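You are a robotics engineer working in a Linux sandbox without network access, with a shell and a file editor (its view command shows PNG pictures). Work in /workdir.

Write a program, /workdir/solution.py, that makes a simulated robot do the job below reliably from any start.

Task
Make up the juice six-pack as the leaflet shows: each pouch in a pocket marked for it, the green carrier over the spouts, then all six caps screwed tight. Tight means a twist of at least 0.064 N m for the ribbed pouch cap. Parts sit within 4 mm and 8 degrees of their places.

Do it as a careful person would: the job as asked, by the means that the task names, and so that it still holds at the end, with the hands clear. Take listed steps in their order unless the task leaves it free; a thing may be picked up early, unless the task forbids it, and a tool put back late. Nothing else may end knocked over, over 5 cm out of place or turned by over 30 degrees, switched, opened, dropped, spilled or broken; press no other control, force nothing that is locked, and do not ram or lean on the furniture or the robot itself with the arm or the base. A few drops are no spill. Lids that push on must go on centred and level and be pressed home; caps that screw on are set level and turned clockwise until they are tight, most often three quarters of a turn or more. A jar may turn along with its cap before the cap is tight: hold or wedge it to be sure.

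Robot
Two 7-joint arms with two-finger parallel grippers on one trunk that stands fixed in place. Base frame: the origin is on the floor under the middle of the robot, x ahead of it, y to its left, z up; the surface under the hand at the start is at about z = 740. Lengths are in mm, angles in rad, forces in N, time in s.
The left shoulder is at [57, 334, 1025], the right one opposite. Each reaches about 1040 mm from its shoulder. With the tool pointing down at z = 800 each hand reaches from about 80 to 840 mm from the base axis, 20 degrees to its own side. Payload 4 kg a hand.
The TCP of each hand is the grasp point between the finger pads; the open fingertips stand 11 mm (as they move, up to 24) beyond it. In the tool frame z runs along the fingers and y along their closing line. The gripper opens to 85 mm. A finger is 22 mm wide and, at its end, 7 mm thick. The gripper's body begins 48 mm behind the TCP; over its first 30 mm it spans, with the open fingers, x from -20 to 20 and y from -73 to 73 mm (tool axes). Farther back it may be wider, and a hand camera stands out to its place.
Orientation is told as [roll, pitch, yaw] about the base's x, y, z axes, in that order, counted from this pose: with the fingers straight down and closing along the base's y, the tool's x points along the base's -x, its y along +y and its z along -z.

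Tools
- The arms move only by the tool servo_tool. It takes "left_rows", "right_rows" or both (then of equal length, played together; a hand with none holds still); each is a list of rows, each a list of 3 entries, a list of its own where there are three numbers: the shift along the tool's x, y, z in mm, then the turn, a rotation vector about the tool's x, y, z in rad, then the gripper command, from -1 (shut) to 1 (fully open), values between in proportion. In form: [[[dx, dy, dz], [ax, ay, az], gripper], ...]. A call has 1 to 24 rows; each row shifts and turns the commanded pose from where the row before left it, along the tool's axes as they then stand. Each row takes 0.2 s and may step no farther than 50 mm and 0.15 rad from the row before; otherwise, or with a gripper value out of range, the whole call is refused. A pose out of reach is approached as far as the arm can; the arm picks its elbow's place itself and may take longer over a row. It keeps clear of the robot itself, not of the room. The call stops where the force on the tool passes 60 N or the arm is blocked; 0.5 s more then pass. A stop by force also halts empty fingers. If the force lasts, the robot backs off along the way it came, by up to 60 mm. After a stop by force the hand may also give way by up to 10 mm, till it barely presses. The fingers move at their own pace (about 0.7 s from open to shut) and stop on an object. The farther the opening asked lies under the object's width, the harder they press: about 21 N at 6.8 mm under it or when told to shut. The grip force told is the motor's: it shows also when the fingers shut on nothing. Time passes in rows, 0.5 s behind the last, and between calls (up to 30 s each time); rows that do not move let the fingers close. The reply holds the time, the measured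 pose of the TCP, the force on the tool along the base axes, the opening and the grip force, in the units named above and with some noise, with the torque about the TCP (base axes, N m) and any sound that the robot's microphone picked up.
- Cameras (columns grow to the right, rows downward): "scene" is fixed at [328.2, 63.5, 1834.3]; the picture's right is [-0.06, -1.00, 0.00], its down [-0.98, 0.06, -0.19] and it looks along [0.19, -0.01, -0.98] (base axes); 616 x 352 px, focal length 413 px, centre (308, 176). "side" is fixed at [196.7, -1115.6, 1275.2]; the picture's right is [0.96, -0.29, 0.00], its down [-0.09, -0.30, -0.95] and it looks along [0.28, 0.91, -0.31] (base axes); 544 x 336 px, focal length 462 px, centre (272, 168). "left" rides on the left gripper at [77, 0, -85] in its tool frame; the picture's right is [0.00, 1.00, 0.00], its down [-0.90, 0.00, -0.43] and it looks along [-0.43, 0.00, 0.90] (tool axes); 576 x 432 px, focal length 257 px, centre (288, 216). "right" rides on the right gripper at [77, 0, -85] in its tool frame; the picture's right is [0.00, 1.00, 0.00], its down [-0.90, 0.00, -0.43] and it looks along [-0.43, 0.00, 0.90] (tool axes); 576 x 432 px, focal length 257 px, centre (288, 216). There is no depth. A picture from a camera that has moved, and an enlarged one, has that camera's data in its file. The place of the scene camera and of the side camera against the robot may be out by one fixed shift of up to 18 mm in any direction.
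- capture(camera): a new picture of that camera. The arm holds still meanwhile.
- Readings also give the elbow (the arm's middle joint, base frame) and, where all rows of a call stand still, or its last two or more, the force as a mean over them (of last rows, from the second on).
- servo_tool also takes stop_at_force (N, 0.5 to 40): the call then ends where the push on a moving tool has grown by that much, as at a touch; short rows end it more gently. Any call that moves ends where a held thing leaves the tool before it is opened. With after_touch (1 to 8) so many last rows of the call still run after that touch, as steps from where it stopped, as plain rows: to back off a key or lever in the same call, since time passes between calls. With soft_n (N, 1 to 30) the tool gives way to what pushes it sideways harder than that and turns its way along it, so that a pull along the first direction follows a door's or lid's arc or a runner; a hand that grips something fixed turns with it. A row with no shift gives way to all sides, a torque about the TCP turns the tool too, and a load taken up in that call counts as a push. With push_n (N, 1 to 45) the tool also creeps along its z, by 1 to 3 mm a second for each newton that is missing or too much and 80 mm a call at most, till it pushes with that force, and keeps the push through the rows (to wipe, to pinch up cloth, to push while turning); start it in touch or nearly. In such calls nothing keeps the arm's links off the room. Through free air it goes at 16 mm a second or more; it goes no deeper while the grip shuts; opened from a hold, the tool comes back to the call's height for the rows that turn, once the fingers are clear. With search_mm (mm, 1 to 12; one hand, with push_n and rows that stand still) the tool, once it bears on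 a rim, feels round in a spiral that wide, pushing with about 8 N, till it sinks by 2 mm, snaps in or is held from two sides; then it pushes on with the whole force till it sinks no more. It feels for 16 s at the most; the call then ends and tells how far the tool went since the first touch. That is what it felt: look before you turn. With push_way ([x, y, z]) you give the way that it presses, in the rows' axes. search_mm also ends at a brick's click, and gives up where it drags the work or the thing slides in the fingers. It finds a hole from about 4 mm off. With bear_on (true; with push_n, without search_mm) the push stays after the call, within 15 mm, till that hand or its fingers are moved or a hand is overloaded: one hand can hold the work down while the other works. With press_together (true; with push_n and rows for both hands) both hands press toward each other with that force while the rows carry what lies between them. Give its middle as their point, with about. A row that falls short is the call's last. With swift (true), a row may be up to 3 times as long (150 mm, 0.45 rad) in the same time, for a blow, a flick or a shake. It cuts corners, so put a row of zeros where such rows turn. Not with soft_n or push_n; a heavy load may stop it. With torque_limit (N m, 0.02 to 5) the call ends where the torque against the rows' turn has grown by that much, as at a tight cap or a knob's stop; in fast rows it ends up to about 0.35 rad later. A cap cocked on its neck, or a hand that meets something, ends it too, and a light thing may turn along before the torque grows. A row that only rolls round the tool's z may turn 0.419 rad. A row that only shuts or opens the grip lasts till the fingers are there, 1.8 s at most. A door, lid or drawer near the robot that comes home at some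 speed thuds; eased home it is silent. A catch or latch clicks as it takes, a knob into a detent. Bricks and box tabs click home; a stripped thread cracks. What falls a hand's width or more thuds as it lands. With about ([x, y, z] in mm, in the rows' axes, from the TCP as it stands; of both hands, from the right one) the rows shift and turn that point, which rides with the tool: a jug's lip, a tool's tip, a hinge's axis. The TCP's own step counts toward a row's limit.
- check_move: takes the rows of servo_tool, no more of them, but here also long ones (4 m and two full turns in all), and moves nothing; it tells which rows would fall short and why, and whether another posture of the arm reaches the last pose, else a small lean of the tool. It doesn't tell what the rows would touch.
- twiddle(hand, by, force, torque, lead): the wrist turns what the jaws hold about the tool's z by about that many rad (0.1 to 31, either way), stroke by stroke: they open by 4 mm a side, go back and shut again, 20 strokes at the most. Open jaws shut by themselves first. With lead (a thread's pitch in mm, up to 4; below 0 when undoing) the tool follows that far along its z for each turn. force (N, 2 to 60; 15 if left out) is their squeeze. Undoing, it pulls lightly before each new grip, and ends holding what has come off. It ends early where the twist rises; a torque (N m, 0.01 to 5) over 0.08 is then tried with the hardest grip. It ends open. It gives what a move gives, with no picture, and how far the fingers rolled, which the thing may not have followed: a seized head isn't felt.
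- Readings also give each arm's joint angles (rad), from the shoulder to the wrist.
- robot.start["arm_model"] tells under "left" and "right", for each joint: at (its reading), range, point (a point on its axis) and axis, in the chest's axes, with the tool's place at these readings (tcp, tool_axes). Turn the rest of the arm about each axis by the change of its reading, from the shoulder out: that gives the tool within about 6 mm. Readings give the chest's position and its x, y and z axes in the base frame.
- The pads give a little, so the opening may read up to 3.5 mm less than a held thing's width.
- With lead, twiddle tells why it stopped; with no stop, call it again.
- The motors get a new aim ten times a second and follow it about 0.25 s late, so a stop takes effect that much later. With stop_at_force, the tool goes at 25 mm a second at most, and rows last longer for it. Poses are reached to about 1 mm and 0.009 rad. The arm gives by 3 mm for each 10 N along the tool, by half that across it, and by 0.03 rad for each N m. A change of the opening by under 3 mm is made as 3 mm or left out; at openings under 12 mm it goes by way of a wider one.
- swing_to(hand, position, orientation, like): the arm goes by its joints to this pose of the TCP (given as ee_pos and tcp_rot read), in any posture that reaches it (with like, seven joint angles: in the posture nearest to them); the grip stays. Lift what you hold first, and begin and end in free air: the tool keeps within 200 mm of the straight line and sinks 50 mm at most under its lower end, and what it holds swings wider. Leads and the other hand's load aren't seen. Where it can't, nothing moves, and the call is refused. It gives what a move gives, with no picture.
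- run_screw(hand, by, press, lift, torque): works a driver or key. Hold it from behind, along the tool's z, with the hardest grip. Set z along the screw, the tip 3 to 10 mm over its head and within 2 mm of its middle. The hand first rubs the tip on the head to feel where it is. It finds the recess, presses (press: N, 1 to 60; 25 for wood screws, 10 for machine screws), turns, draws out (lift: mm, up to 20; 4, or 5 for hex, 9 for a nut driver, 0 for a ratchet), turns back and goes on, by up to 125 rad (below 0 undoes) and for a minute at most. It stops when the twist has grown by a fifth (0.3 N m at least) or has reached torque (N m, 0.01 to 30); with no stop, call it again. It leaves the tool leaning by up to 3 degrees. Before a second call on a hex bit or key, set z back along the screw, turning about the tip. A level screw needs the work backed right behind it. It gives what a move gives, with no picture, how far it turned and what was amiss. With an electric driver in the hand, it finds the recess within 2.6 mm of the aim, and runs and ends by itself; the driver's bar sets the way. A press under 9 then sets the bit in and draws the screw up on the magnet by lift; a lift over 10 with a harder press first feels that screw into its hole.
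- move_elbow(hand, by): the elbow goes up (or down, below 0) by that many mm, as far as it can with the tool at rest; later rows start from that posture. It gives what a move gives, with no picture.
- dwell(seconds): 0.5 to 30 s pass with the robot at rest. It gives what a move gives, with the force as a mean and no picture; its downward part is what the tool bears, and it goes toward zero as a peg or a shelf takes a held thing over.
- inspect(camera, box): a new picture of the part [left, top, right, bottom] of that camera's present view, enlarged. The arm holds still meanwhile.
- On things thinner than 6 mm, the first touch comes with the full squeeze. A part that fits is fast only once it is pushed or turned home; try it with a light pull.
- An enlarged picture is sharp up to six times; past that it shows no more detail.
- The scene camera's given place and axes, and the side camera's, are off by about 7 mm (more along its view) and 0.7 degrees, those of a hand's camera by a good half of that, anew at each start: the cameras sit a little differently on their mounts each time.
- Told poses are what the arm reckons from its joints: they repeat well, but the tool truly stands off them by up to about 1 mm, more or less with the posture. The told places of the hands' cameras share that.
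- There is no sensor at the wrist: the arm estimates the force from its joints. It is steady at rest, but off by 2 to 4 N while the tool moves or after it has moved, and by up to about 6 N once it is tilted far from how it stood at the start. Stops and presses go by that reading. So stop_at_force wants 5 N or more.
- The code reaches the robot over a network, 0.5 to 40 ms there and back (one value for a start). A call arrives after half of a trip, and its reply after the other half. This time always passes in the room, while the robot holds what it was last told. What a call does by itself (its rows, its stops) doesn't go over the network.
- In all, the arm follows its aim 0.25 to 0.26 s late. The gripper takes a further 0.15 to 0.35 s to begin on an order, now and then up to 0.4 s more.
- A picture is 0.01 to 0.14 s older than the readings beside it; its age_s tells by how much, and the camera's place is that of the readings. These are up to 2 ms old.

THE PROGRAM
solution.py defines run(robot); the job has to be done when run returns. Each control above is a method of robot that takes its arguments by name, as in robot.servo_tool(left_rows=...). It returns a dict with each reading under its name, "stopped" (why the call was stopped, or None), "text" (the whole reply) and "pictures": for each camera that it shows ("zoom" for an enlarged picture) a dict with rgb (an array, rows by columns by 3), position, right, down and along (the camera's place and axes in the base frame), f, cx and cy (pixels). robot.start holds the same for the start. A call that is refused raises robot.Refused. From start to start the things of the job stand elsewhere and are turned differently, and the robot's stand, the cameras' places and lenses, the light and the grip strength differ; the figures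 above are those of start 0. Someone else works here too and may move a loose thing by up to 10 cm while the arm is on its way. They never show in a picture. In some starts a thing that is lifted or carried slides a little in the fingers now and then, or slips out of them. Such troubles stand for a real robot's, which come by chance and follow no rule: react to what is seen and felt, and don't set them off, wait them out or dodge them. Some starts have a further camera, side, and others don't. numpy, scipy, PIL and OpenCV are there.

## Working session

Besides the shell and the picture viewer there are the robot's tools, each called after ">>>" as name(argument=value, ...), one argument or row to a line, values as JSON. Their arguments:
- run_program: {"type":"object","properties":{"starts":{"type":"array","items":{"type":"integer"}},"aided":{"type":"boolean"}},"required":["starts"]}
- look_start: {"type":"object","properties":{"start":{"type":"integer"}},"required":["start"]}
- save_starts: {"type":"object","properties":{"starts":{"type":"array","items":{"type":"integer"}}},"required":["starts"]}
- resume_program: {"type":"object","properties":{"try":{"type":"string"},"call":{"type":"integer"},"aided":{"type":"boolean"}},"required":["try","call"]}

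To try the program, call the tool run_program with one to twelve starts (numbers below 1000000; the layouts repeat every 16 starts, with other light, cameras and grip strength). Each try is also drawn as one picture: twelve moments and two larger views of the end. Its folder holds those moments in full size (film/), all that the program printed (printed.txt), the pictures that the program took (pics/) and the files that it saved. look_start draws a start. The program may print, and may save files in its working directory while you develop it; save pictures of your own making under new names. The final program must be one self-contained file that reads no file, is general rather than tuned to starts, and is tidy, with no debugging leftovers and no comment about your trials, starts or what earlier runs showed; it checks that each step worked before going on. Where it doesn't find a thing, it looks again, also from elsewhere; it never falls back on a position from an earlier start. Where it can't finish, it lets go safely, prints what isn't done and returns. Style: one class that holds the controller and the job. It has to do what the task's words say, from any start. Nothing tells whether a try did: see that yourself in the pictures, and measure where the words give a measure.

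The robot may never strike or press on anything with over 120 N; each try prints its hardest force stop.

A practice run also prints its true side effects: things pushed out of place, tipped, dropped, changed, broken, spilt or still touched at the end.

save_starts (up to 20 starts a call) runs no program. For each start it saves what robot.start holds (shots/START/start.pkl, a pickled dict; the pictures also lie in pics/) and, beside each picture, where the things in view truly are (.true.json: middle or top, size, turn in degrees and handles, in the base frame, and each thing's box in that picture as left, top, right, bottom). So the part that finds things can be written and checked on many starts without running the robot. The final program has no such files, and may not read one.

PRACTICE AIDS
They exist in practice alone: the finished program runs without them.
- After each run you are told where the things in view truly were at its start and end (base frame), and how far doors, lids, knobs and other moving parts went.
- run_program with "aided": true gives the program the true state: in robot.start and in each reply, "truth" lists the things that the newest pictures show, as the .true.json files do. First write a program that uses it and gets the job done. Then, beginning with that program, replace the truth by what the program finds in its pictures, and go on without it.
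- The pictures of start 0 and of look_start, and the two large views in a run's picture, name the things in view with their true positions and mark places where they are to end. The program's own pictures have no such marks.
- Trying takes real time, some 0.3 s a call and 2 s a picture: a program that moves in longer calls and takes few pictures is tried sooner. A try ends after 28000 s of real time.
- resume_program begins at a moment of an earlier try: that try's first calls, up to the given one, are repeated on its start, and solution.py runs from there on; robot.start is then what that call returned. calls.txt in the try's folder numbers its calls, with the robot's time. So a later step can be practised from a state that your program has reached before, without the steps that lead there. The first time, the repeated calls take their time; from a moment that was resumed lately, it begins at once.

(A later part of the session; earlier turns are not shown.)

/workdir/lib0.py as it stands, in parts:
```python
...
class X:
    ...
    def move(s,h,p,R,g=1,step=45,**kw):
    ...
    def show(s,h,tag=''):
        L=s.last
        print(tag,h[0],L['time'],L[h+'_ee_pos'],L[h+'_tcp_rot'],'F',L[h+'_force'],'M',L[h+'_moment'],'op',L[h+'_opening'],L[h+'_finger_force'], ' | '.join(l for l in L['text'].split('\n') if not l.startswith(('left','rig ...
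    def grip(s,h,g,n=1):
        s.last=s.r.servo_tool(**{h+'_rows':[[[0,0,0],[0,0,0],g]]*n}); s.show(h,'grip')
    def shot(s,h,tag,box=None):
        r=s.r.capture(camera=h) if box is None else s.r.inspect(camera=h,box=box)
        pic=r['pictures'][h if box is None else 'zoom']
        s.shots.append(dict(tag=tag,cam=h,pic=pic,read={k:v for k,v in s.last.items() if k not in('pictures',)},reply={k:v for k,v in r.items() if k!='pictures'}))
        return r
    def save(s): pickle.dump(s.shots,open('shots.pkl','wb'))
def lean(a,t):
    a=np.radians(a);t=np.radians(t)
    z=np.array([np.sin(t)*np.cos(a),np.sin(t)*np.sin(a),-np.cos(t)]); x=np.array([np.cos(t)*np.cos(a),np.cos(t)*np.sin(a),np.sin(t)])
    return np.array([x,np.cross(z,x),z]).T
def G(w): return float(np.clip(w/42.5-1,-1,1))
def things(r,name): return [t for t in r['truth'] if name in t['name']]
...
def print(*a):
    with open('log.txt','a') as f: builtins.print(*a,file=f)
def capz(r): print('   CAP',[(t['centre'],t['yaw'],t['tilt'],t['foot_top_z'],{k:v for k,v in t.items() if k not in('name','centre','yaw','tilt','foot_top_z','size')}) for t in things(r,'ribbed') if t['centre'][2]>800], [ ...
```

>>> resume_program(
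  try="005_start0",
  call=137,
  aided=true,
)

```text
start 0: the program ran to its end; ended at 170 s after 28 calls; force stops 0; side effects: sp kale3 is still touched; picture: runs/007_start0/film.png
truly, at the start (base frame, mm): pouch jig middle [639.0, 88.0, 762.0], turned -83.0 degrees; uncapped kale pouch middle [585.0, -270.0, 806.0], turned -87.0 degrees; uncapped kale pouch middle [655.0, -270.0, 806.0], turned -92.0 degrees; uncapped kale pouch middle [725.0, -271.0, 806.0], turned -89.0 degrees; uncapped carrot pouch middle [585.0, -150.0, 806.0], turned -93.0 degrees; uncapped carrot pouch middle [655.0, -150.0, 806.0], turned -88.0 degrees; uncapped carrot pouch middle [725.0, -151.0, 806.0], turned -90.0 degrees; pouch carrier middle [676.0, 333.0, 761.0], turned -89.0 degrees; ribbed pouch cap middle [488.0, 54.0, 749.0], turned -126.0 degrees; ribbed pouch cap middle [464.0, 231.0, 749.0], turned 114.0 degrees; ribbed pouch cap middle [513.0, 319.0, 749.0], turned -79.0 degrees; ribbed pouch cap middle [392.0, 360.0, 749.0], turned -148.0 degrees; ribbed pouch cap middle [482.0, 157.0, 749.0], turned 132.0 degrees; ribbed pouch cap middle [342.0, 246.0, 749.0], turned -44.0 degrees; pouch tray middle [655.0, -210.0, 748.0], turned -90.0 degrees; cheese potato middle [523.0, -426.0, 764.0], turned 1.0 degrees
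truly, at the end (base frame, mm): pouch jig middle [639.0, 88.0, 762.0], turned -83.0 degrees; uncapped kale pouch middle [700.0, 150.0, 816.0], turned -83.0 degrees; uncapped kale pouch middle [643.0, 142.0, 816.0], turned -82.0 degrees; uncapped kale pouch middle [585.0, 136.0, 815.0], turned -83.0 degrees; uncapped carrot pouch middle [713.0, 44.0, 816.0], turned -83.0 degrees; uncapped carrot pouch middle [655.0, 38.0, 816.0], turned -83.0 degrees; uncapped carrot pouch middle [597.0, 30.0, 816.0], turned -83.0 degrees; pouch carrier middle [648.0, 89.0, 881.0], turned -83.0 degrees; ribbed pouch cap middle [488.0, 54.0, 749.0], turned -126.0 degrees; ribbed pouch cap middle [553.0, 246.0, 749.0], turned 122.0 degrees; ribbed pouch cap middle [513.0, 319.0, 749.0], turned -79.0 degrees; ribbed pouch cap middle [392.0, 360.0, 749.0], turned -148.0 degrees; ribbed pouch cap middle [482.0, 157.0, 749.0], turned 132.0 degrees; ribbed pouch cap middle [342.0, 246.0, 749.0], turned -44.0 degrees; pouch tray middle [655.0, -210.0, 748.0], turned -90.0 degrees; cheese potato middle [523.0, -426.0, 764.0], turned 1.0 degrees
```

```bash
cd /workdir; cut -c1-330 runs/007_start0/log.txt | tail -23
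```

```text
move l 147.3 [472.3, 233.0, 768.2] [-0.002, -0.002, -3.142] F [-0.6, -1.9, -0.6] M [0.29, -0.13, -0.1] op 50.0 0.1 
grip l 148.6 [472.4, 233.0, 768.5] [-0.002, 0.0, -3.142] F [-1.1, -1.4, -1.7] M [0.19, -0.17, -0.06] op 0.0 16.9 
move l 150.5 [471.9, 233.6, 943.5] [-0.002, 0.0, -3.142] F [-1.9, -1.6, -3.6] M [0.26, -0.29, -0.19] op 0.0 16.3 
   CAP [] [([643.0, 142.0], -82.0), ([585.0, 136.0], -83.0), ([713.0, 44.0], -83.0), ([655.0, 38.0], -83.0), ([597.0, 30.0], -83.0), ([639.0, 88.0], -83.0)]
move l 152.0 [585.7, 135.9, 944.0] [-0.003, -0.002, -3.142] F [-0.4, -1.0, -1.9] M [0.09, -0.11, -0.07] op 0.0 16.6 
move l 153.1 [585.3, 136.0, 912.9] [-0.002, -0.002, -3.142] F [-0.7, 0.1, 0.0] M [-0.18, -0.09, -0.09] op 0.0 17.1 
   CAP [] [([700.0, 150.0], -83.0), ([643.0, 142.0], -82.0), ([585.0, 136.0], -83.0), ([713.0, 44.0], -83.0), ([655.0, 38.0], -83.0), ([597.0, 30.0], -83.0), ([639.0, 88.0], -83.0)]
move l 155.2 [585.8, 136.0, 900.7] [-0.002, 0.0, -3.142] F [-0.7, -2.7, 0.7] M [0.56, -0.06, -0.18] op 0.0 16.7 stopped in row 7 (left hand): the force on the tool changed by as much as was asked
   CAP [] [([700.0, 150.0], -83.0), ([643.0, 142.0], -82.0), ([585.0, 136.0], -83.0), ([713.0, 44.0], -83.0), ([655.0, 38.0], -83.0), ([597.0, 30.0], -83.0), ([639.0, 88.0], -83.0)]
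tw l 157.2 [585.8, 136.0, 901.1] [-0.002, 0.0, -3.142] F [-0.8, -2.7, 1.4] M [0.57, -0.03, -0.18] op 0.0 17.1 fingers rolled: 0.0 | strokes: 0 | stopped: the jaws are shut, and hold nothing
   CAP [] [([700.0, 150.0], -83.0), ([643.0, 142.0], -82.0), ([585.0, 136.0], -83.0), ([713.0, 44.0], -83.0), ([655.0, 38.0], -83.0), ([597.0, 30.0], -83.0), ([639.0, 88.0], -83.0)]
tw l 159.3 [585.8, 136.0, 901.1] [-0.002, 0.0, -3.142] F [-1.1, -2.6, 1.9] M [0.58, -0.07, -0.19] op 0.0 17.1 fingers rolled: 0.0 | strokes: 0 | stopped: the jaws are shut, and hold nothing
   CAP [] [([700.0, 150.0], -83.0), ([643.0, 142.0], -82.0), ([585.0, 136.0], -83.0), ([713.0, 44.0], -83.0), ([655.0, 38.0], -83.0), ([597.0, 30.0], -83.0), ([639.0, 88.0], -83.0)]
tw l 161.3 [585.8, 136.0, 901.1] [-0.002, 0.0, -3.142] F [-0.8, -2.8, 0.3] M [0.59, -0.06, -0.17] op 0.0 17.1 fingers rolled: 0.0 | strokes: 0 | stopped: the jaws are shut, and hold nothing
   CAP [] [([700.0, 150.0], -83.0), ([643.0, 142.0], -82.0), ([585.0, 136.0], -83.0), ([713.0, 44.0], -83.0), ([655.0, 38.0], -83.0), ([597.0, 30.0], -83.0), ([639.0, 88.0], -83.0)]
tw l 163.4 [585.8, 136.0, 901.1] [-0.002, 0.0, -3.142] F [-0.9, -2.6, 1.6] M [0.56, -0.06, -0.19] op 0.0 16.8 fingers rolled: 0.0 | strokes: 0 | stopped: the jaws are shut, and hold nothing
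   CAP [] [([700.0, 150.0], -83.0), ([643.0, 142.0], -82.0), ([585.0, 136.0], -83.0), ([713.0, 44.0], -83.0), ([655.0, 38.0], -83.0), ([597.0, 30.0], -83.0), ([639.0, 88.0], -83.0)]
tw l 165.4 [585.8, 136.0, 901.1] [-0.002, 0.0, -3.142] F [-0.9, -2.6, 2.0] M [0.57, -0.05, -0.18] op 0.0 17.2 fingers rolled: 0.0 | strokes: 0 | stopped: the jaws are shut, and hold nothing
   CAP [] [([700.0, 150.0], -83.0), ([643.0, 142.0], -82.0), ([585.0, 136.0], -83.0), ([713.0, 44.0], -83.0), ([655.0, 38.0], -83.0), ([597.0, 30.0], -83.0), ([639.0, 88.0], -83.0)]
tw l 167.5 [585.8, 136.0, 901.1] [-0.002, 0.0, -3.142] F [-0.7, -2.7, 0.2] M [0.58, -0.05, -0.18] op 0.0 17.4 fingers rolled: 0.0 | strokes: 0 | stopped: the jaws are shut, and hold nothing
   CAP [] [([700.0, 150.0], -83.0), ([643.0, 142.0], -82.0), ([585.0, 136.0], -83.0), ([713.0, 44.0], -83.0), ([655.0, 38.0], -83.0), ([597.0, 30.0], -83.0), ([639.0, 88.0], -83.0)]
tw l 169.5 [585.8, 136.0, 901.1] [-0.002, 0.0, -3.142] F [-0.7, -2.7, 0.2] M [0.57, -0.05, -0.18] op 0.0 16.9 fingers rolled: 0.0 | strokes: 0 | stopped: the jaws are shut, and hold nothing
   CAP [] [([700.0, 150.0], -83.0), ([643.0, 142.0], -82.0), ([585.0, 136.0], -83.0), ([713.0, 44.0], -83.0), ([655.0, 38.0], -83.0), ([597.0, 30.0], -83.0), ([639.0, 88.0], -83.0)]
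```

```bash
cd /workdir; cat >> lib0.py <<'E'
def fetch(x,h,c,R,off,zt=745):
    c=np.array([*c,0.])
    x.move(h,c+up*950-R@off,R,G(50))
    for i in range(6):
        x.move(h,c+up*800-R@off,R,G(50)); r=x.shot(h,'pre')
        n=np.array(min([t for t in things(r,'ribbed') if t['centre'][2]<760],key=lambda t:np.hypot(*(t['centre'][:2]-c[:2])))['centre'][:2]+[0])
        d=np.linalg.norm(n-c); c=n
        if d<1 and i: break
    x.move(h,c+up*zt-R@off,R,G(50),step=15); x.grip(h,-1); x.shot(h,'shut')
    x.move(h,c+up*930-R@off,R,-1,step=30); r=x.shot(h,'lift'); capz(r)
E
cat lib0.py > solution.py; cat >> solution.py <<'E'
def run(robot):
    x=X(robot); h='left'
    try:
        R=lean(0,0); off=np.array([0,0,23.7]); q=np.array([585,136,0.])
        fetch(x,h,[464,231],R,off)
        x.move(h,q+up*920-R@off,R,-1,step=30)
        x.move(h,q+up*890-R@off,R,-1,step=10); r=x.shot(h,'over'); capz(r)
        x.move(h,q+up*862-R@off,R,-1,step=3,stop_at_force=5); r=x.shot(h,'on'); capz(r)
        for i in range(7):
            x.last=robot.twiddle(hand=h,by=2.0,lead=3,torque=0.08); x.show(h,'tw'); r=x.shot(h,'tw'); capz(r)
    finally:
        x.save()
E
```

```text
(no output)
```

>>> resume_program(
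  try="005_start0",
  call=137,
  aided=true,
)

```text
start 0: the program ran to its end; ended at 170 s after 29 calls; force stops 0; side effects: none; picture: runs/008_start0/film.png
truly, at the start (base frame, mm): pouch jig middle [639.0, 88.0, 762.0], turned -83.0 degrees; uncapped kale pouch middle [585.0, -270.0, 806.0], turned -87.0 degrees; uncapped kale pouch middle [655.0, -270.0, 806.0], turned -92.0 degrees; uncapped kale pouch middle [725.0, -271.0, 806.0], turned -89.0 degrees; uncapped carrot pouch middle [585.0, -150.0, 806.0], turned -93.0 degrees; uncapped carrot pouch middle [655.0, -150.0, 806.0], turned -88.0 degrees; uncapped carrot pouch middle [725.0, -151.0, 806.0], turned -90.0 degrees; pouch carrier middle [676.0, 333.0, 761.0], turned -89.0 degrees; ribbed pouch cap middle [488.0, 54.0, 749.0], turned -126.0 degrees; ribbed pouch cap middle [464.0, 231.0, 749.0], turned 114.0 degrees; ribbed pouch cap middle [513.0, 319.0, 749.0], turned -79.0 degrees; ribbed pouch cap middle [392.0, 360.0, 749.0], turned -148.0 degrees; ribbed pouch cap middle [482.0, 157.0, 749.0], turned 132.0 degrees; ribbed pouch cap middle [342.0, 246.0, 749.0], turned -44.0 degrees; pouch tray middle [655.0, -210.0, 748.0], turned -90.0 degrees; cheese potato middle [523.0, -426.0, 764.0], turned 1.0 degrees
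truly, at the end (base frame, mm): pouch jig middle [639.0, 88.0, 762.0], turned -83.0 degrees; uncapped kale pouch middle [700.0, 150.0, 816.0], turned -83.0 degrees; uncapped kale pouch middle [643.0, 142.0, 816.0], turned -82.0 degrees; uncapped kale pouch middle [585.0, 136.0, 816.0], turned -83.0 degrees; uncapped carrot pouch middle [713.0, 44.0, 816.0], turned -83.0 degrees; uncapped carrot pouch middle [655.0, 38.0, 816.0], turned -83.0 degrees; uncapped carrot pouch middle [597.0, 30.0, 816.0], turned -83.0 degrees; pouch carrier middle [648.0, 89.0, 881.0], turned -83.0 degrees; ribbed pouch cap middle [488.0, 54.0, 749.0], turned -126.0 degrees; ribbed pouch cap middle [553.0, 246.0, 749.0], turned 122.0 degrees; ribbed pouch cap middle [513.0, 319.0, 749.0], turned -79.0 degrees; ribbed pouch cap middle [392.0, 360.0, 749.0], turned -148.0 degrees; ribbed pouch cap middle [482.0, 157.0, 749.0], turned 132.0 degrees; ribbed pouch cap middle [342.0, 246.0, 749.0], turned -44.0 degrees; pouch tray middle [655.0, -210.0, 748.0], turned -90.0 degrees; cheese potato middle [523.0, -426.0, 764.0], turned 1.0 degrees
```

```bash
cd /workdir; sed 's/ \[(\[.*//' runs/008_start0/log.txt | cut -c1-330 | tail -22; cat runs/008_start0/calls.txt | tail -22 | tr '\n' ';'
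```

```text
grip l 148.9 [464.3, 231.3, 768.5] [-0.002, -0.002, -3.14] F [-0.9, -2.2, -2.6] M [0.45, -0.22, -0.24] op 0.0 16.9 
move l 150.9 [464.2, 231.9, 953.2] [-0.002, 0.0, -3.14] F [0.4, -2.1, -2.6] M [0.3, 0.09, -0.16] op 0.0 16.9 
   CAP []
move l 152.6 [585.3, 136.4, 942.4] [-0.003, -0.004, -3.14] F [-1.5, -0.6, -1.9] M [0.06, -0.2, 0.0] op 0.0 16.8 
move l 153.8 [585.6, 136.1, 912.5] [-0.002, -0.002, -3.14] F [1.1, -1.6, 0.3] M [0.27, -0.09, -0.17] op 0.0 17.0 
   CAP []
move l 155.7 [585.8, 136.2, 901.1] [-0.002, -0.002, -3.14] F [-0.8, -1.2, -3.0] M [0.31, -0.14, -0.12] op 0.0 17.1 stopped in row 7 (left hand): the force on the tool changed by as much as was asked
   CAP []
tw l 157.7 [585.6, 136.5, 901.8] [-0.002, -0.002, -3.14] F [-0.8, -1.4, -3.7] M [0.34, -0.17, -0.14] op 0.0 17.3 fingers rolled: 0.0 | strokes: 0 | stopped: the jaws are shut, and hold nothing
   CAP []
tw l 159.8 [585.6, 136.5, 901.8] [-0.002, -0.002, -3.14] F [-1.0, -1.3, -2.4] M [0.33, -0.18, -0.15] op 0.0 16.6 fingers rolled: 0.0 | strokes: 0 | stopped: the jaws are shut, and hold nothing
   CAP []
tw l 161.8 [585.6, 136.5, 901.8] [-0.002, -0.002, -3.14] F [-0.9, -1.5, -2.4] M [0.35, -0.17, -0.14] op 0.0 16.3 fingers rolled: 0.0 | strokes: 0 | stopped: the jaws are shut, and hold nothing
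   CAP []
tw l 163.8 [585.6, 136.5, 901.8] [-0.002, -0.002, -3.14] F [-0.9, -1.5, -3.5] M [0.35, -0.18, -0.13] op 0.0 16.7 fingers rolled: 0.0 | strokes: 0 | stopped: the jaws are shut, and hold nothing
   CAP []
tw l 165.9 [585.6, 136.5, 901.8] [-0.002, -0.002, -3.14] F [-1.2, -1.3, -2.3] M [0.32, -0.21, -0.14] op 0.0 17.2 fingers rolled: 0.0 | strokes: 0 | stopped: the jaws are shut, and hold nothing
   CAP []
tw l 167.9 [585.6, 136.5, 901.8] [-0.002, -0.002, -3.14] F [-1.1, -1.3, -2.4] M [0.32, -0.2, -0.14] op 0.0 17.1 fingers rolled: 0.0 | strokes: 0 | stopped: the jaws are shut, and hold nothing
   CAP []
tw l 170.0 [585.6, 136.5, 901.8] [-0.002, -0.002, -3.14] F [-0.8, -1.3, -3.5] M [0.33, -0.18, -0.14] op 0.0 17.7 fingers rolled: 0.0 | strokes: 0 | stopped: the jaws are shut, and hold nothing
   CAP []
145 149.0 s capture;146 150.9 s servo_tool;147 150.9 s capture;148 152.6 s servo_tool;149 153.8 s servo_tool;150 153.8 s capture;151 155.7 s servo_tool;152 155.7 s capture;153 157.7 s twiddle;154 157.7 s capture;155 159.8 s twiddle;156 159.8 s capture;157 161.8 s twiddle;158 161.8 s capture;159 163.8 s twiddle;160 163.9 s capture;161 165.9 s twiddle;162 165.9 s capture;163 167.9 s twiddle;164 168.0 s capture;165 170.0 s twiddle;166 170.0 s capture;
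```

```bash
cd /workdir; python3 - <<'E'
s=open('lib0.py').read()
s=s[:s.index('def fetch')]+'''def fetch(x,h,c,R,off,zt=745):
    c=np.array([*c,0.])
    x.move(h,c+up*950-R@off,R,G(50))
    for k in range(5):
        for i in range(6):
            x.move(h,c+up*800-R@off,R,G(50)); r=x.shot(h,'pre')
            n=np.array(min([t for t in things(r,'ribbed') if t['centre'][2]<760],key=lambda t:np.hypot(*(t['centre'][:2]-c[:2])))['centre'][:2]+[0])
            d=np.linalg.norm(n-c); c=n
            if d<1: break
        x.move(h,c+up*zt-R@off,R,G(50),step=15); x.grip(h,-1); x.shot(h,'shut')
        if x.last[h+'_opening']>20:
            x.move(h,c+up*930-R@off,R,-1,step=30); r=x.shot(h,'lift'); capz(r)
            if x.last[h+'_opening']>20: return
        x.move(h,c+up*900-R@off,R,G(50)); r=x.shot(h,'pre')
        c=np.array(min([t for t in things(r,'ribbed') if t['centre'][2]<760],key=lambda t:np.hypot(*(t['centre'][:2]-c[:2])))['centre'][:2]+[0])
    raise SystemExit
'''
open('lib0.py','w').write(s)
t=open('solution.py').read()
open('solution.py','w').write(s+t[t.index('def run(robot)'):])
E
```

```text
(no output)
```

>>> resume_program(
  try="005_start0",
  call=137,
  aided=true,
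)

```text
start 0: the program ran to its end; ended at 274 s after 34 calls; force stops 0; side effects: none; picture: runs/009_start0/film.png
truly, at the start (base frame, mm): pouch jig middle [639.0, 88.0, 762.0], turned -83.0 degrees; uncapped kale pouch middle [585.0, -270.0, 806.0], turned -87.0 degrees; uncapped kale pouch middle [655.0, -270.0, 806.0], turned -92.0 degrees; uncapped kale pouch middle [725.0, -271.0, 806.0], turned -89.0 degrees; uncapped carrot pouch middle [585.0, -150.0, 806.0], turned -93.0 degrees; uncapped carrot pouch middle [655.0, -150.0, 806.0], turned -88.0 degrees; uncapped carrot pouch middle [725.0, -151.0, 806.0], turned -90.0 degrees; pouch carrier middle [676.0, 333.0, 761.0], turned -89.0 degrees; ribbed pouch cap middle [488.0, 54.0, 749.0], turned -126.0 degrees; ribbed pouch cap middle [464.0, 231.0, 749.0], turned 114.0 degrees; ribbed pouch cap middle [513.0, 319.0, 749.0], turned -79.0 degrees; ribbed pouch cap middle [392.0, 360.0, 749.0], turned -148.0 degrees; ribbed pouch cap middle [482.0, 157.0, 749.0], turned 132.0 degrees; ribbed pouch cap middle [342.0, 246.0, 749.0], turned -44.0 degrees; pouch tray middle [655.0, -210.0, 748.0], turned -90.0 degrees; cheese potato middle [523.0, -426.0, 764.0], turned 1.0 degrees
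truly, at the end (base frame, mm): pouch jig middle [639.0, 88.0, 762.0], turned -83.0 degrees; uncapped kale pouch middle [700.0, 150.0, 816.0], turned -83.0 degrees; uncapped kale pouch middle [643.0, 142.0, 816.0], turned -82.0 degrees; uncapped kale pouch middle [585.0, 137.0, 816.0], turned -84.0 degrees; uncapped carrot pouch middle [713.0, 44.0, 816.0], turned -83.0 degrees; uncapped carrot pouch middle [655.0, 38.0, 816.0], turned -83.0 degrees; uncapped carrot pouch middle [597.0, 30.0, 816.0], turned -83.0 degrees; pouch carrier middle [648.0, 90.0, 881.0], turned -84.0 degrees; ribbed pouch cap middle [488.0, 54.0, 749.0], turned -126.0 degrees; ribbed pouch cap middle [553.0, 246.0, 749.0], turned 122.0 degrees; ribbed pouch cap middle [513.0, 319.0, 749.0], turned -79.0 degrees; ribbed pouch cap middle [392.0, 360.0, 749.0], turned -148.0 degrees; ribbed pouch cap middle [585.0, 137.0, 873.0], turned -49.0 degrees; ribbed pouch cap middle [342.0, 246.0, 749.0], turned -44.0 degrees; pouch tray middle [655.0, -210.0, 748.0], turned -90.0 degrees; cheese potato middle [523.0, -426.0, 764.0], turned 1.0 degrees
```

```bash
cd /workdir; sed 's/ \[(\[[0-9.]*, [0-9.]*\], .*//' runs/009_start0/log.txt | cut -c1-330 | tail -22; cat runs/009_start0/calls.txt | tail -22 | head -9| tr '\n' ';'
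```

```text
grip l 153.4 [482.5, 156.8, 769.3] [0.005, 0.007, 3.14] F [-0.9, -0.5, 1.0] M [0.06, -0.25, 0.04] op 27.6 20.9 
move l 155.3 [482.3, 157.8, 953.5] [0.003, 0.0, 3.14] F [-0.1, -1.7, -2.8] M [0.37, -0.12, -0.17] op 27.6 21.3 
   CAP [([481.0, 158.0, 934.0], 132.0, 1, [924.0, 943.0], {})]
move l 156.7 [585.7, 136.7, 943.0] [0.003, -0.002, 3.14] F [-0.7, -2.8, -3.1] M [0.31, -0.25, -0.27] op 27.6 20.8 
move l 157.8 [585.1, 137.1, 912.2] [0.003, 0.0, 3.14] F [-0.9, -2.7, -0.2] M [0.38, -0.16, 0.04] op 27.6 21.0 
   CAP [([584.0, 137.0, 892.0], 132.0, 1, [883.0, 902.0], {})]
move l 160.0 [586.2, 136.6, 897.8] [0.003, 0.002, 3.14] F [-1.2, -2.9, -1.5] M [0.31, -0.45, -0.04] op 27.6 20.9 stopped in row 8 (left hand): the force on the tool changed by as much as was asked
   CAP [([585.0, 137.0, 878.0], 132.0, 0, [868.0, 888.0], {})]
tw l 167.7 [584.8, 137.8, 896.4] [0.002, 0.003, 1.142] F [-0.7, -1.7, 0.0] M [0.22, -0.34, -0.08] op 42.0 0.0 fingers rolled: 2.007 | strokes: 2
   CAP [([585.0, 137.0, 877.0], 19.0, 0, [868.0, 887.0], {})]
tw l 182.8 [585.0, 137.7, 896.1] [-0.002, 0.002, 0.198] F [1.3, -3.5, -2.1] M [0.45, 0.22, -0.09] op 42.4 0.0 fingers rolled: 2.007 | strokes: 3
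   CAP [([585.0, 137.0, 876.0], -96.0, 0, [867.0, 886.0], {})]
tw l 204.7 [585.1, 137.2, 895.7] [-0.007, 0.0, 0.318] F [0.0, -3.8, -0.6] M [0.4, -0.02, -0.15] op 41.2 0.1 fingers rolled: 2.007 | strokes: 3
   CAP [([585.0, 137.0, 875.0], 150.0, 0, [866.0, 885.0], {})]
tw l 226.5 [585.7, 137.8, 894.9] [-0.016, 0.005, 0.43] F [-0.4, -1.6, -1.1] M [0.21, -0.31, -0.12] op 42.0 0.0 fingers rolled: 2.007 | strokes: 3
   CAP [([585.0, 137.0, 874.0], 36.0, 0, [865.0, 884.0], {})]
tw l 249.0 [585.1, 139.3, 895.0] [-0.016, 0.009, 1.019] F [-0.5, -2.3, -1.1] M [0.33, -0.11, -0.29] op 42.4 0.0 fingers rolled: 1.134 | strokes: 3 | stopped: the twist at the wrist rose to the torque asked for
   CAP [([585.0, 137.0, 873.0], -49.0, 0, [864.0, 883.0], {})]
tw l 261.8 [584.7, 139.5, 895.5] [-0.016, 0.007, 0.871] F [-0.4, -1.0, -2.8] M [0.14, -0.19, -0.06] op 42.0 0.1 fingers rolled: 0.035 | strokes: 2 | stopped: the twist at the wrist rose to the torque asked for
   CAP [([586.0, 137.0, 873.0], -49.0, 0, [864.0, 883.0], {})]
tw l 274.0 [584.6, 138.9, 895.5] [-0.014, 0.005, 0.742] F [0.6, -1.5, 0.4] M [0.1, 0.12, -0.19] op 42.4 0.0 fingers rolled: 0.035 | strokes: 2 | stopped: the twist at the wrist rose to the torque asked for
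   CAP [([585.0, 137.0, 873.0], -49.0, 0, [864.0, 883.0], {})]
150 153.4 s capture;151 155.3 s servo_tool;152 155.3 s capture;153 156.7 s servo_tool;154 157.8 s servo_tool;155 157.8 s capture;156 160.0 s servo_tool;157 160.0 s capture;158 167.7 s twiddle;
```

```bash
cd /workdir; tail -1 runs/009_start0/calls.txt; cat lib0.py > solution.py; cat >> solution.py <<'E'
def run(robot):
    x=X(robot); h='left'
    try:
        for tq in (0.1,0.13,0.16,0.2,0.26,0.33,0.45):
            x.last=robot.twiddle(hand=h,by=0.6,lead=3,torque=tq); x.show(h,f'tw{tq}'); r=x.shot(h,'tw'); capz(r)
    finally:
        x.save()
E
```

```text
171 274.1 s capture
```

>>> resume_program(
  try="009_start0",
  call=171,
  aided=true,
)

```text
start 0: the program ran to its end; ended at 365 s after 14 calls; force stops 0; side effects: none; picture: runs/010_start0/film.png
truly, at the start (base frame, mm): pouch jig middle [639.0, 88.0, 762.0], turned -83.0 degrees; uncapped kale pouch middle [585.0, -270.0, 806.0], turned -87.0 degrees; uncapped kale pouch middle [655.0, -270.0, 806.0], turned -92.0 degrees; uncapped kale pouch middle [725.0, -271.0, 806.0], turned -89.0 degrees; uncapped carrot pouch middle [585.0, -150.0, 806.0], turned -93.0 degrees; uncapped carrot pouch middle [655.0, -150.0, 806.0], turned -88.0 degrees; uncapped carrot pouch middle [725.0, -151.0, 806.0], turned -90.0 degrees; pouch carrier middle [676.0, 333.0, 761.0], turned -89.0 degrees; ribbed pouch cap middle [488.0, 54.0, 749.0], turned -126.0 degrees; ribbed pouch cap middle [464.0, 231.0, 749.0], turned 114.0 degrees; ribbed pouch cap middle [513.0, 319.0, 749.0], turned -79.0 degrees; ribbed pouch cap middle [392.0, 360.0, 749.0], turned -148.0 degrees; ribbed pouch cap middle [482.0, 157.0, 749.0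], turned 132.0 degrees; ribbed pouch cap middle [342.0, 246.0, 749.0], turned -44.0 degrees; pouch tray middle [655.0, -210.0, 748.0], turned -90.0 degrees; cheese potato middle [523.0, -426.0, 764.0], turned 1.0 degrees
truly, at the end (base frame, mm): pouch jig middle [639.0, 88.0, 762.0], turned -83.0 degrees; uncapped kale pouch middle [700.0, 150.0, 816.0], turned -83.0 degrees; uncapped kale pouch middle [643.0, 142.0, 816.0], turned -82.0 degrees; uncapped kale pouch middle [585.0, 135.0, 816.0], turned -88.0 degrees; uncapped carrot pouch middle [712.0, 44.0, 816.0], turned -83.0 degrees; uncapped carrot pouch middle [655.0, 38.0, 816.0], turned -83.0 degrees; uncapped carrot pouch middle [597.0, 30.0, 816.0], turned -83.0 degrees; pouch carrier middle [647.0, 89.0, 881.0], turned -83.0 degrees; ribbed pouch cap middle [488.0, 54.0, 749.0], turned -126.0 degrees; ribbed pouch cap middle [553.0, 246.0, 749.0], turned 122.0 degrees; ribbed pouch cap middle [513.0, 319.0, 749.0], turned -79.0 degrees; ribbed pouch cap middle [392.0, 360.0, 749.0], turned -148.0 degrees; ribbed pouch cap middle [586.0, 135.0, 873.0], turned -53.0 degrees; ribbed pouch cap middle [342.0, 246.0, 749.0], turned -44.0 degrees; pouch tray middle [655.0, -210.0, 748.0], turned -90.0 degrees; cheese potato middle [523.0, -426.0, 764.0], turned 1.0 degrees
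```

```bash
cd /workdir; cat runs/010_start0/log.txt | sed 's/\.0,/,/g; s/\.0)/)/g; s/\.0\]/]/g' | cut -c1-330 | tail -22
```

```text
tw0.1 l 286.4 [585.2, 138.9, 895.8] [-0.012, 0.004, 0.584] F [-0.8, 0, 0] M [-0.02, -0.03, -0.12] op 42.8 0.2 fingers rolled: 0.035 | strokes: 2 | stopped: the twist at the wrist rose to the torque asked for
   CAP [([585, 138, 873], -49, 0, [864, 883], {})] [([700, 150], -83), ([643, 142], -82), ([585, 138], -84), ([713, 44], -83), ([655, 38], -83), ([597, 30], -83), ([639, 88], -83)]
tw0.13 l 298.5 [585.2, 138.4, 896.4] [-0.01, 0.003, 0.375] F [-0.9, -1.5, -1.3] M [0.1, -0.2, -0.09] op 42.4 0.0 fingers rolled: 0.035 | strokes: 2 | stopped: the twist at the wrist rose to the torque asked for
   CAP [([585, 138, 873], -49, 0, [864, 883], {})] [([700, 150], -83), ([643, 142], -82), ([585, 138], -84), ([713, 44], -83), ([655, 38], -83), ([597, 30], -83), ([639, 88], -83)]
tw0.16 l 310.4 [585.4, 138.7, 896.8] [-0.011, 0.002, 0.239] F [1.2, -2.8, -0.3] M [0.57, 0.17, -0.1] op 42.0 0.0 fingers rolled: 0.035 | strokes: 2 | stopped: the twist at the wrist rose to the torque asked for
   CAP [([586, 138, 873], -48, 0, [864, 883], {})] [([700, 150], -83), ([643, 142], -82), ([586, 138], -83), ([713, 44], -83), ([655, 38], -83), ([597, 30], -83), ([639, 88], -83)]
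tw0.2 l 324.7 [585, 138, 897.1] [-0.01, 0.002, -0.321] F [0.6, -2.9, -1.1] M [0.43, 0.08, -0.18] op 42.4 0.1 fingers rolled: 0.384 | strokes: 2 | stopped: the twist at the wrist rose to the torque asked for
   CAP [([585, 138, 873], -51, 0, [864, 883], {})] [([700, 150], -83), ([643, 142], -82), ([585, 138], -87), ([713, 44], -83), ([655, 38], -83), ([597, 30], -83), ([639, 88], -83)]
tw0.26 l 344.6 [585, 136.3, 897.6] [-0.009, 0.007, 0.269] F [0.9, -1.1, -0.3] M [0.13, 0.09, -0.29] op 41.6 0.1 fingers rolled: 0.419 | strokes: 2 | stopped: the twist at the wrist rose to the torque asked for
   CAP [([585, 136, 873], -51, 0, [864, 883], {})] [([700, 150], -83), ([643, 142], -82), ([585, 136], -87), ([713, 44], -83), ([655, 38], -83), ([597, 30], -83), ([639, 88], -83)]
tw0.33 l 351.2 [584.7, 136.6, 897.2] [-0.016, 0.004, -0.339] F [0.1, -3.6, 0.7] M [0.63, 0, -0.22] op 41.6 0.0 fingers rolled: 0.593 | strokes: 1
   CAP [([586, 135, 873], -53, 0, [864, 883], {})] [([700, 150], -83), ([643, 142], -82), ([586, 135], -88), ([712, 44], -83), ([655, 38], -83), ([597, 30], -83), ([639, 88], -83)]
tw0.45 l 364.7 [584.2, 136.3, 897.4] [-0.014, 0.009, 0.025] F [-0.2, -1.4, -2.2] M [0.08, -0.05, -0.2] op 41.2 0.1 fingers rolled: 0.593 | strokes: 1
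   CAP [([586, 135, 873], -53, 0, [864, 883], {})] [([700, 150], -83), ([643, 142], -82), ([585, 135], -88), ([712, 44], -83), ([655, 38], -83), ([597, 30], -83), ([639, 88], -83)]
```

```bash
cd /workdir; cat lib0.py > solution.py; cat >> solution.py <<'E'
def run(robot):
    x=X(robot); h='left'
    try:
        q=np.array([585,137,0.]); tilt=20; zb=868.4; A=40
        def pose(az,zb,dz=0):
            R=lean(az,tilt); t=np.radians(tilt)
            return q+up*(zb+2+23.7*np.cos(t)+11*np.sin(t)+dz),R
        x.grip(h,G(40))
        x.move(h,*pose(0,zb,30),G(40))
        turned=0
        for k in range(12):
            p,R=pose(A,zb)
            x.move(h,p,R,G(38)); x.grip(h,-1)
            n=14 if turned<8.3 else 24; ang=np.radians(2*A) if turned<8.3 else 1.0
            ax=R.T@-up
            rows=[[list(ax*ang/n*3/2/np.pi),list(ax*ang/n),-1]]*n
            y0=x.last[h+'_tcp_rot'][2]
            x.last=robot.servo_tool(left_rows=rows,torque_limit=0.1); x.show(h,'STROKE')
            d=(y0-x.last[h+'_tcp_rot'][2]+np.pi)%(2*np.pi)-np.pi; turned+=d; zb-=d*3/2/np.pi
            x.cmd[h]=x.pose(h)
            r=x.shot(h,'tw'); capz(r); print('    turned',d,turned)
            x.grip(h,G(38))
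    finally:
        x.save()
E
```

```text
(no output)
```

>>> resume_program(
  try="009_start0",
  call=157,
  aided=true,
)

```text
start 0: the program ran to its end; ended at 235 s after 62 calls; force stops 0; side effects: none; picture: runs/011_start0/film.png
truly, at the start (base frame, mm): pouch jig middle [639.0, 88.0, 762.0], turned -83.0 degrees; uncapped kale pouch middle [585.0, -270.0, 806.0], turned -87.0 degrees; uncapped kale pouch middle [655.0, -270.0, 806.0], turned -92.0 degrees; uncapped kale pouch middle [725.0, -271.0, 806.0], turned -89.0 degrees; uncapped carrot pouch middle [585.0, -150.0, 806.0], turned -93.0 degrees; uncapped carrot pouch middle [655.0, -150.0, 806.0], turned -88.0 degrees; uncapped carrot pouch middle [725.0, -151.0, 806.0], turned -90.0 degrees; pouch carrier middle [676.0, 333.0, 761.0], turned -89.0 degrees; ribbed pouch cap middle [488.0, 54.0, 749.0], turned -126.0 degrees; ribbed pouch cap middle [464.0, 231.0, 749.0], turned 114.0 degrees; ribbed pouch cap middle [513.0, 319.0, 749.0], turned -79.0 degrees; ribbed pouch cap middle [392.0, 360.0, 749.0], turned -148.0 degrees; ribbed pouch cap middle [482.0, 157.0, 749.0], turned 132.0 degrees; ribbed pouch cap middle [342.0, 246.0, 749.0], turned -44.0 degrees; pouch tray middle [655.0, -210.0, 748.0], turned -90.0 degrees; cheese potato middle [523.0, -426.0, 764.0], turned 1.0 degrees
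truly, at the end (base frame, mm): pouch jig middle [639.0, 88.0, 762.0], turned -83.0 degrees; uncapped kale pouch middle [700.0, 150.0, 816.0], turned -83.0 degrees; uncapped kale pouch middle [643.0, 142.0, 816.0], turned -82.0 degrees; uncapped kale pouch middle [585.0, 137.0, 816.0], turned -83.0 degrees; uncapped carrot pouch middle [713.0, 44.0, 816.0], turned -83.0 degrees; uncapped carrot pouch middle [655.0, 38.0, 816.0], turned -83.0 degrees; uncapped carrot pouch middle [597.0, 30.0, 816.0], turned -83.0 degrees; pouch carrier middle [648.0, 91.0, 881.0], turned -84.0 degrees; ribbed pouch cap middle [488.0, 54.0, 749.0], turned -126.0 degrees; ribbed pouch cap middle [553.0, 246.0, 749.0], turned 122.0 degrees; ribbed pouch cap middle [513.0, 319.0, 749.0], turned -79.0 degrees; ribbed pouch cap middle [392.0, 360.0, 749.0], turned -148.0 degrees; ribbed pouch cap middle [585.0, 137.0, 874.0], turned 49.0 degrees; ribbed pouch cap middle [342.0, 246.0, 749.0], turned -44.0 degrees; pouch tray middle [655.0, -210.0, 748.0], turned -90.0 degrees; cheese potato middle [523.0, -426.0, 764.0], turned 1.0 degrees
```

```bash
cd /workdir; cat > sl.sh <<'E'
sed 's/\.0,/,/g; s/\.0)/)/g; s/\.0\]/]/g; s/, {})/)/' "$1"
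E
sh sl.sh runs/011_start0/log.txt | grep -v '^move' | grep -v 'op 3[78]' | sed 's/\[(\[700[^)]*), (\[6[^)]*), \(([^)]*)\).*/\1/' | cut -c1-260
```

```text
grip l 161.2 [586.2, 136.6, 897.8] [0.004, 0.002, 3.14] F [-1.5, -3, -1.8] M [0.34, -0.39, -0.05] op 40.0 0.0 
grip l 165.1 [584, 136, 896.7] [-0.007, 0.352, -2.44] F [-0.5, -4.4, -1.2] M [0.84, -0.09, -0.05] op 28.1 20.8 
STROKE l 166.8 [583.8, 136.7, 896.5] [-0.007, 0.351, -2.796] F [-0.7, -2.9, -0.6] M [0.48, -0.04, 0.11] op 28.1 20.4 stopped in row 4 (left hand): the torque grew by the amount asked; the commanded pose is now the measured one
   CAP [([585, 137, 878], 112, 0, [868, 887])] ([585, 137], -86)
    turned 0.35599999999999987 0.35599999999999987
grip l 170.3 [585.1, 136.8, 896.8] [0.002, 0.349, -2.438] F [-3, -3.2, -0.8] M [0.5, -0.41, -0.13] op 27.6 20.9 
STROKE l 172.1 [584.7, 136.7, 896.6] [0.005, 0.351, -2.736] F [0.4, -2.9, -2.9] M [0.28, -0.09, -0.1] op 27.6 21.1 stopped in row 5 (left hand): the torque grew by the amount asked; the commanded pose is now the measured one
   CAP [([585, 137, 878], 95, 0, [868, 887])] ([585, 137], -85)
    turned 0.29800000000000004 0.6539999999999999
grip l 175.3 [585.3, 137.4, 896.1] [0.002, 0.347, -2.443] F [-1.3, -1.9, 0.2] M [0.23, -0.17, -0.06] op 28.1 20.9 
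STROKE l 177.6 [585.3, 137.7, 895.9] [0.004, 0.351, -2.892] F [2, -3.2, -2.4] M [0.46, 0.08, 0.03] op 28.1 20.6 stopped in row 5 (left hand): the torque grew by the amount asked; the commanded pose is now the measured one
   CAP [([584, 138, 878], 69, 0, [868, 887])] ([585, 138], -86)
    turned 0.44899999999999984 1.1029999999999998
grip l 181.5 [585, 137.1, 895.9] [-0.004, 0.351, -2.44] F [-0.9, -3.8, -1.4] M [0.43, -0.2, 0.04] op 27.6 21.5 
STROKE l 185.2 [584.9, 136.8, 896.2] [0.002, 0.344, 2.449] F [-0.1, -1.6, -2.1] M [-0.04, -0.26, -0.09] op 27.6 21.0 
   CAP [([585, 137, 878], -10, 0, [868, 887])] ([585, 138], -87)
    turned 1.3941853071795869 2.4971853071795866
grip l 190.1 [585.4, 136.7, 895.3] [0.002, 0.347, -2.443] F [-1.6, -2.7, -0.1] M [0.38, -0.24, -0.15] op 28.1 20.6 
STROKE l 191.7 [584.9, 136.8, 895] [0.003, 0.349, -2.819] F [-0.1, -4.4, -0.1] M [0.46, -0.22, 0.16] op 28.1 20.8 stopped in row 6 (left hand): the torque grew by the amount asked; the commanded pose is now the measured one
   CAP [([585, 137, 877], -31, 0, [867, 886])] ([585, 137], -84)
    turned 0.3759999999999999 2.8731853071795865
grip l 195.1 [585.3, 136.7, 895.1] [0.003, 0.351, -2.442] F [-0.1, -1.9, 0.2] M [0.17, -0.16, 0] op 27.6 20.9 
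STROKE l 198.8 [585.5, 136.5, 894.7] [0.003, 0.349, 2.444] F [-0.4, -1.8, -1.1] M [0.24, 0, -0.09] op 27.6 20.4 
   CAP [([586, 137, 876], -111, 0, [867, 886])] ([586, 137], -85)
    turned 1.3971853071795861 4.270370614359173
grip l 204.0 [584.8, 137.4, 895.2] [-0.005, 0.353, -2.44] F [-1, -3.9, -2.1] M [0.3, -0.31, -0.04] op 27.6 20.4 
STROKE l 205.1 [584.8, 137.4, 895.1] [-0.005, 0.352, -2.585] F [0.5, -5.7, 0.6] M [0.7, -0.13, 0.04] op 27.6 21.0 stopped in row 3 (left hand): the torque grew by the amount asked; the commanded pose is now the measured one
   CAP [([585, 138, 876], -119, 0, [866, 885])] ([585, 138], -84)
    turned 0.14500000000000002 4.415370614359173
grip l 208.1 [584.7, 136.6, 894.9] [-0.003, 0.353, -2.44] F [-0.9, -2.3, -0.8] M [0.27, -0.2, -0.01] op 28.1 20.5 
STROKE l 211.4 [585.3, 136.8, 894] [0.002, 0.349, 2.443] F [-0.7, -4.1, -0.3] M [0.51, -0.11, 0.15] op 28.1 21.0 
   CAP [([586, 136, 875], 161, 0, [866, 885])] ([586, 137], -86)
    turned 1.4001853071795862 5.815555921538759
grip l 216.2 [584.8, 136.7, 894] [-0.003, 0.352, -2.44] F [0.2, -3.5, 0.6] M [0.36, -0.03, 0.17] op 28.1 20.8 
STROKE l 219.5 [585.3, 136.8, 894.1] [-0.005, 0.347, 2.445] F [0.1, -2.5, -2.6] M [0.13, 0.01, -0.21] op 28.1 21.4 
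   CAP [([586, 137, 876], 81, 0, [866, 885])] ([586, 137], -85)
    turned 1.3981853071795864 7.213741228718345
grip l 224.1 [584.3, 136.9, 894] [0.002, 0.352, -2.442] F [0.2, -2, -3.9] M [0.55, -0.54, -0.16] op 27.6 20.3 
STROKE l 225.1 [583.8, 136.3, 893.8] [0, 0.348, -2.541] F [0, -3.8, 2] M [0.26, 0.01, 0.06] op 27.6 20.8 stopped in row 3 (left hand): the torque grew by the amount asked; the commanded pose is now the measured one
   CAP [([585, 137, 875], 75, 0, [865, 884])] ([585, 137], -83)
    turned 0.09899999999999975 7.312741228718345
grip l 228.2 [585.8, 137.4, 893.8] [-0.003, 0.354, -2.443] F [-1.4, -1.8, 1.7] M [0.03, -0.24, -0.12] op 27.2 20.1 
STROKE l 229.4 [585.4, 136.6, 893.8] [-0.004, 0.354, -2.649] F [0, -2.2, 0.9] M [0.1, -0.18, 0.04] op 27.2 20.5 stopped in row 4 (left hand): the torque grew by the amount asked; the commanded pose is now the measured one
   CAP [([585, 136, 874], 63, 0, [865, 884])] ([585, 136], -82)
    turned 0.20599999999999996 7.518741228718344
grip l 232.6 [585.4, 137.7, 892.8] [0.002, 0.354, -2.442] F [-0.2, -3.9, -1.1] M [0.52, -0.25, -0.08] op 27.6 21.1 
STROKE l 233.9 [585.4, 137.5, 892.7] [0, 0.354, -2.709] F [-0.8, -2.8, -1] M [0.46, -0.26, -0.21] op 27.6 21.0 stopped in row 4 (left hand): the torque grew by the amount asked; the commanded pose is now the measured one
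   CAP [([584, 137, 874], 49, 0, [865, 884])] ([584, 137], -83)
    turned 0.2669999999999999 7.785741228718344
```

```bash
cd /workdir; tail -1 runs/011_start0/calls.txt; cat lib0.py > solution.py; cat >> solution.py <<'E'
def run(robot):
    x=X(robot); h='left'; x.show=lambda *a:None
    def mz(): return round(float(np.array(x.last[h+'_moment'])@x.pose(h)[1][:,2]),2)
    def turn(ang,n,**kw):
        R=x.cmd[h][1]; ax=R.T@-up
        y0=x.last[h+'_tcp_rot'][2]
        x.last=robot.servo_tool(left_rows=[[[0,0,0],list(ax*ang/n),-1]]*n,**kw)
        x.cmd[h]=x.pose(h) if x.last['stopped'] else (x.cmd[h][0],R@Rot.from_rotvec(ax*ang).as_matrix())
        return round((y0-x.last[h+'_tcp_rot'][2]+np.pi)%(2*np.pi)-np.pi,2)
    try:
        q=np.array([585,137,0.]); tilt=20; zb=864.6
        def pose(az,zb,dz=0,tilt=20):
            R=lean(az,tilt); t=np.radians(tilt)
            return q+up*(zb+2+23.7*np.cos(t)+11*np.sin(t)+dz),R
        for k in range(4):
            x.move(h,*pose(40,zb),G(38)); x.grip(h,-1); out=[mz()]
            for j in range(7): turn(0.2,3); out.append(mz())
            print('cap',out); r=x.shot(h,'tw'); capz(r); x.grip(h,G(38))
        x.move(h,*pose(0,zb,45),G(38))
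        for q,a0,tilt in ((np.array([585,137,0.]),0,20),(np.array([713,44,0.]),-24,15),(np.array([650,100,0.]),-24,8)):
            for lim in (0.06,0.1,0.15):
                for n in (8,24):
                    res=[]
                    for k in range(4):
                        x.move(h,*pose(a0+40,zb,45,tilt),-1); turn(0.2,3); m0=mz(); d=turn(1.0,n,torque_limit=lim); res.append((d,m0,mz()))
                    print(q[:2],tilt,lim,n,res)
    finally:
        x.save()
E
```

```text
219 235.1 s servo_tool
```

>>> resume_program(
  try="011_start0",
  call=219,
  aided=true,
)

```text
start 0: the program ran to its end; ended at 661 s after 261 calls; force stops 0; side effects: none; picture: runs/012_start0/film.png
truly, at the start (base frame, mm): pouch jig middle [639.0, 88.0, 762.0], turned -83.0 degrees; uncapped kale pouch middle [585.0, -270.0, 806.0], turned -87.0 degrees; uncapped kale pouch middle [655.0, -270.0, 806.0], turned -92.0 degrees; uncapped kale pouch middle [725.0, -271.0, 806.0], turned -89.0 degrees; uncapped carrot pouch middle [585.0, -150.0, 806.0], turned -93.0 degrees; uncapped carrot pouch middle [655.0, -150.0, 806.0], turned -88.0 degrees; uncapped carrot pouch middle [725.0, -151.0, 806.0], turned -90.0 degrees; pouch carrier middle [676.0, 333.0, 761.0], turned -89.0 degrees; ribbed pouch cap middle [488.0, 54.0, 749.0], turned -126.0 degrees; ribbed pouch cap middle [464.0, 231.0, 749.0], turned 114.0 degrees; ribbed pouch cap middle [513.0, 319.0, 749.0], turned -79.0 degrees; ribbed pouch cap middle [392.0, 360.0, 749.0], turned -148.0 degrees; ribbed pouch cap middle [482.0, 157.0, 749.0], turned 132.0 degrees; ribbed pouch cap middle [342.0, 246.0, 749.0], turned -44.0 degrees; pouch tray middle [655.0, -210.0, 748.0],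 turned -90.0 degrees; cheese potato middle [523.0, -426.0, 764.0], turned 1.0 degrees
truly, at the end (base frame, mm): pouch jig middle [639.0, 88.0, 762.0], turned -83.0 degrees; uncapped kale pouch middle [700.0, 151.0, 816.0], turned -82.0 degrees; uncapped kale pouch middle [643.0, 144.0, 816.0], turned -82.0 degrees; uncapped kale pouch middle [585.0, 136.0, 816.0], turned -87.0 degrees; uncapped carrot pouch middle [713.0, 46.0, 816.0], turned -83.0 degrees; uncapped carrot pouch middle [655.0, 39.0, 816.0], turned -82.0 degrees; uncapped carrot pouch middle [597.0, 32.0, 816.0], turned -82.0 degrees; pouch carrier middle [649.0, 92.0, 881.0], turned -83.0 degrees; ribbed pouch cap middle [488.0, 54.0, 749.0], turned -126.0 degrees; ribbed pouch cap middle [513.0, 319.0, 749.0], turned -79.0 degrees; ribbed pouch cap middle [392.0, 360.0, 749.0], turned -148.0 degrees; ribbed pouch cap middle [585.0, 136.0, 873.0], turned -52.0 degrees; ribbed pouch cap middle [342.0, 246.0, 749.0], turned -44.0 degrees; pouch tray middle [655.0, -210.0, 748.0], turned -90.0 degrees; cheese potato middle [523.0, -426.0, 764.0], turned 1.0 degrees; cheese potato middle [623.0, -422.0, 764.0], turned -175.0 degrees
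```

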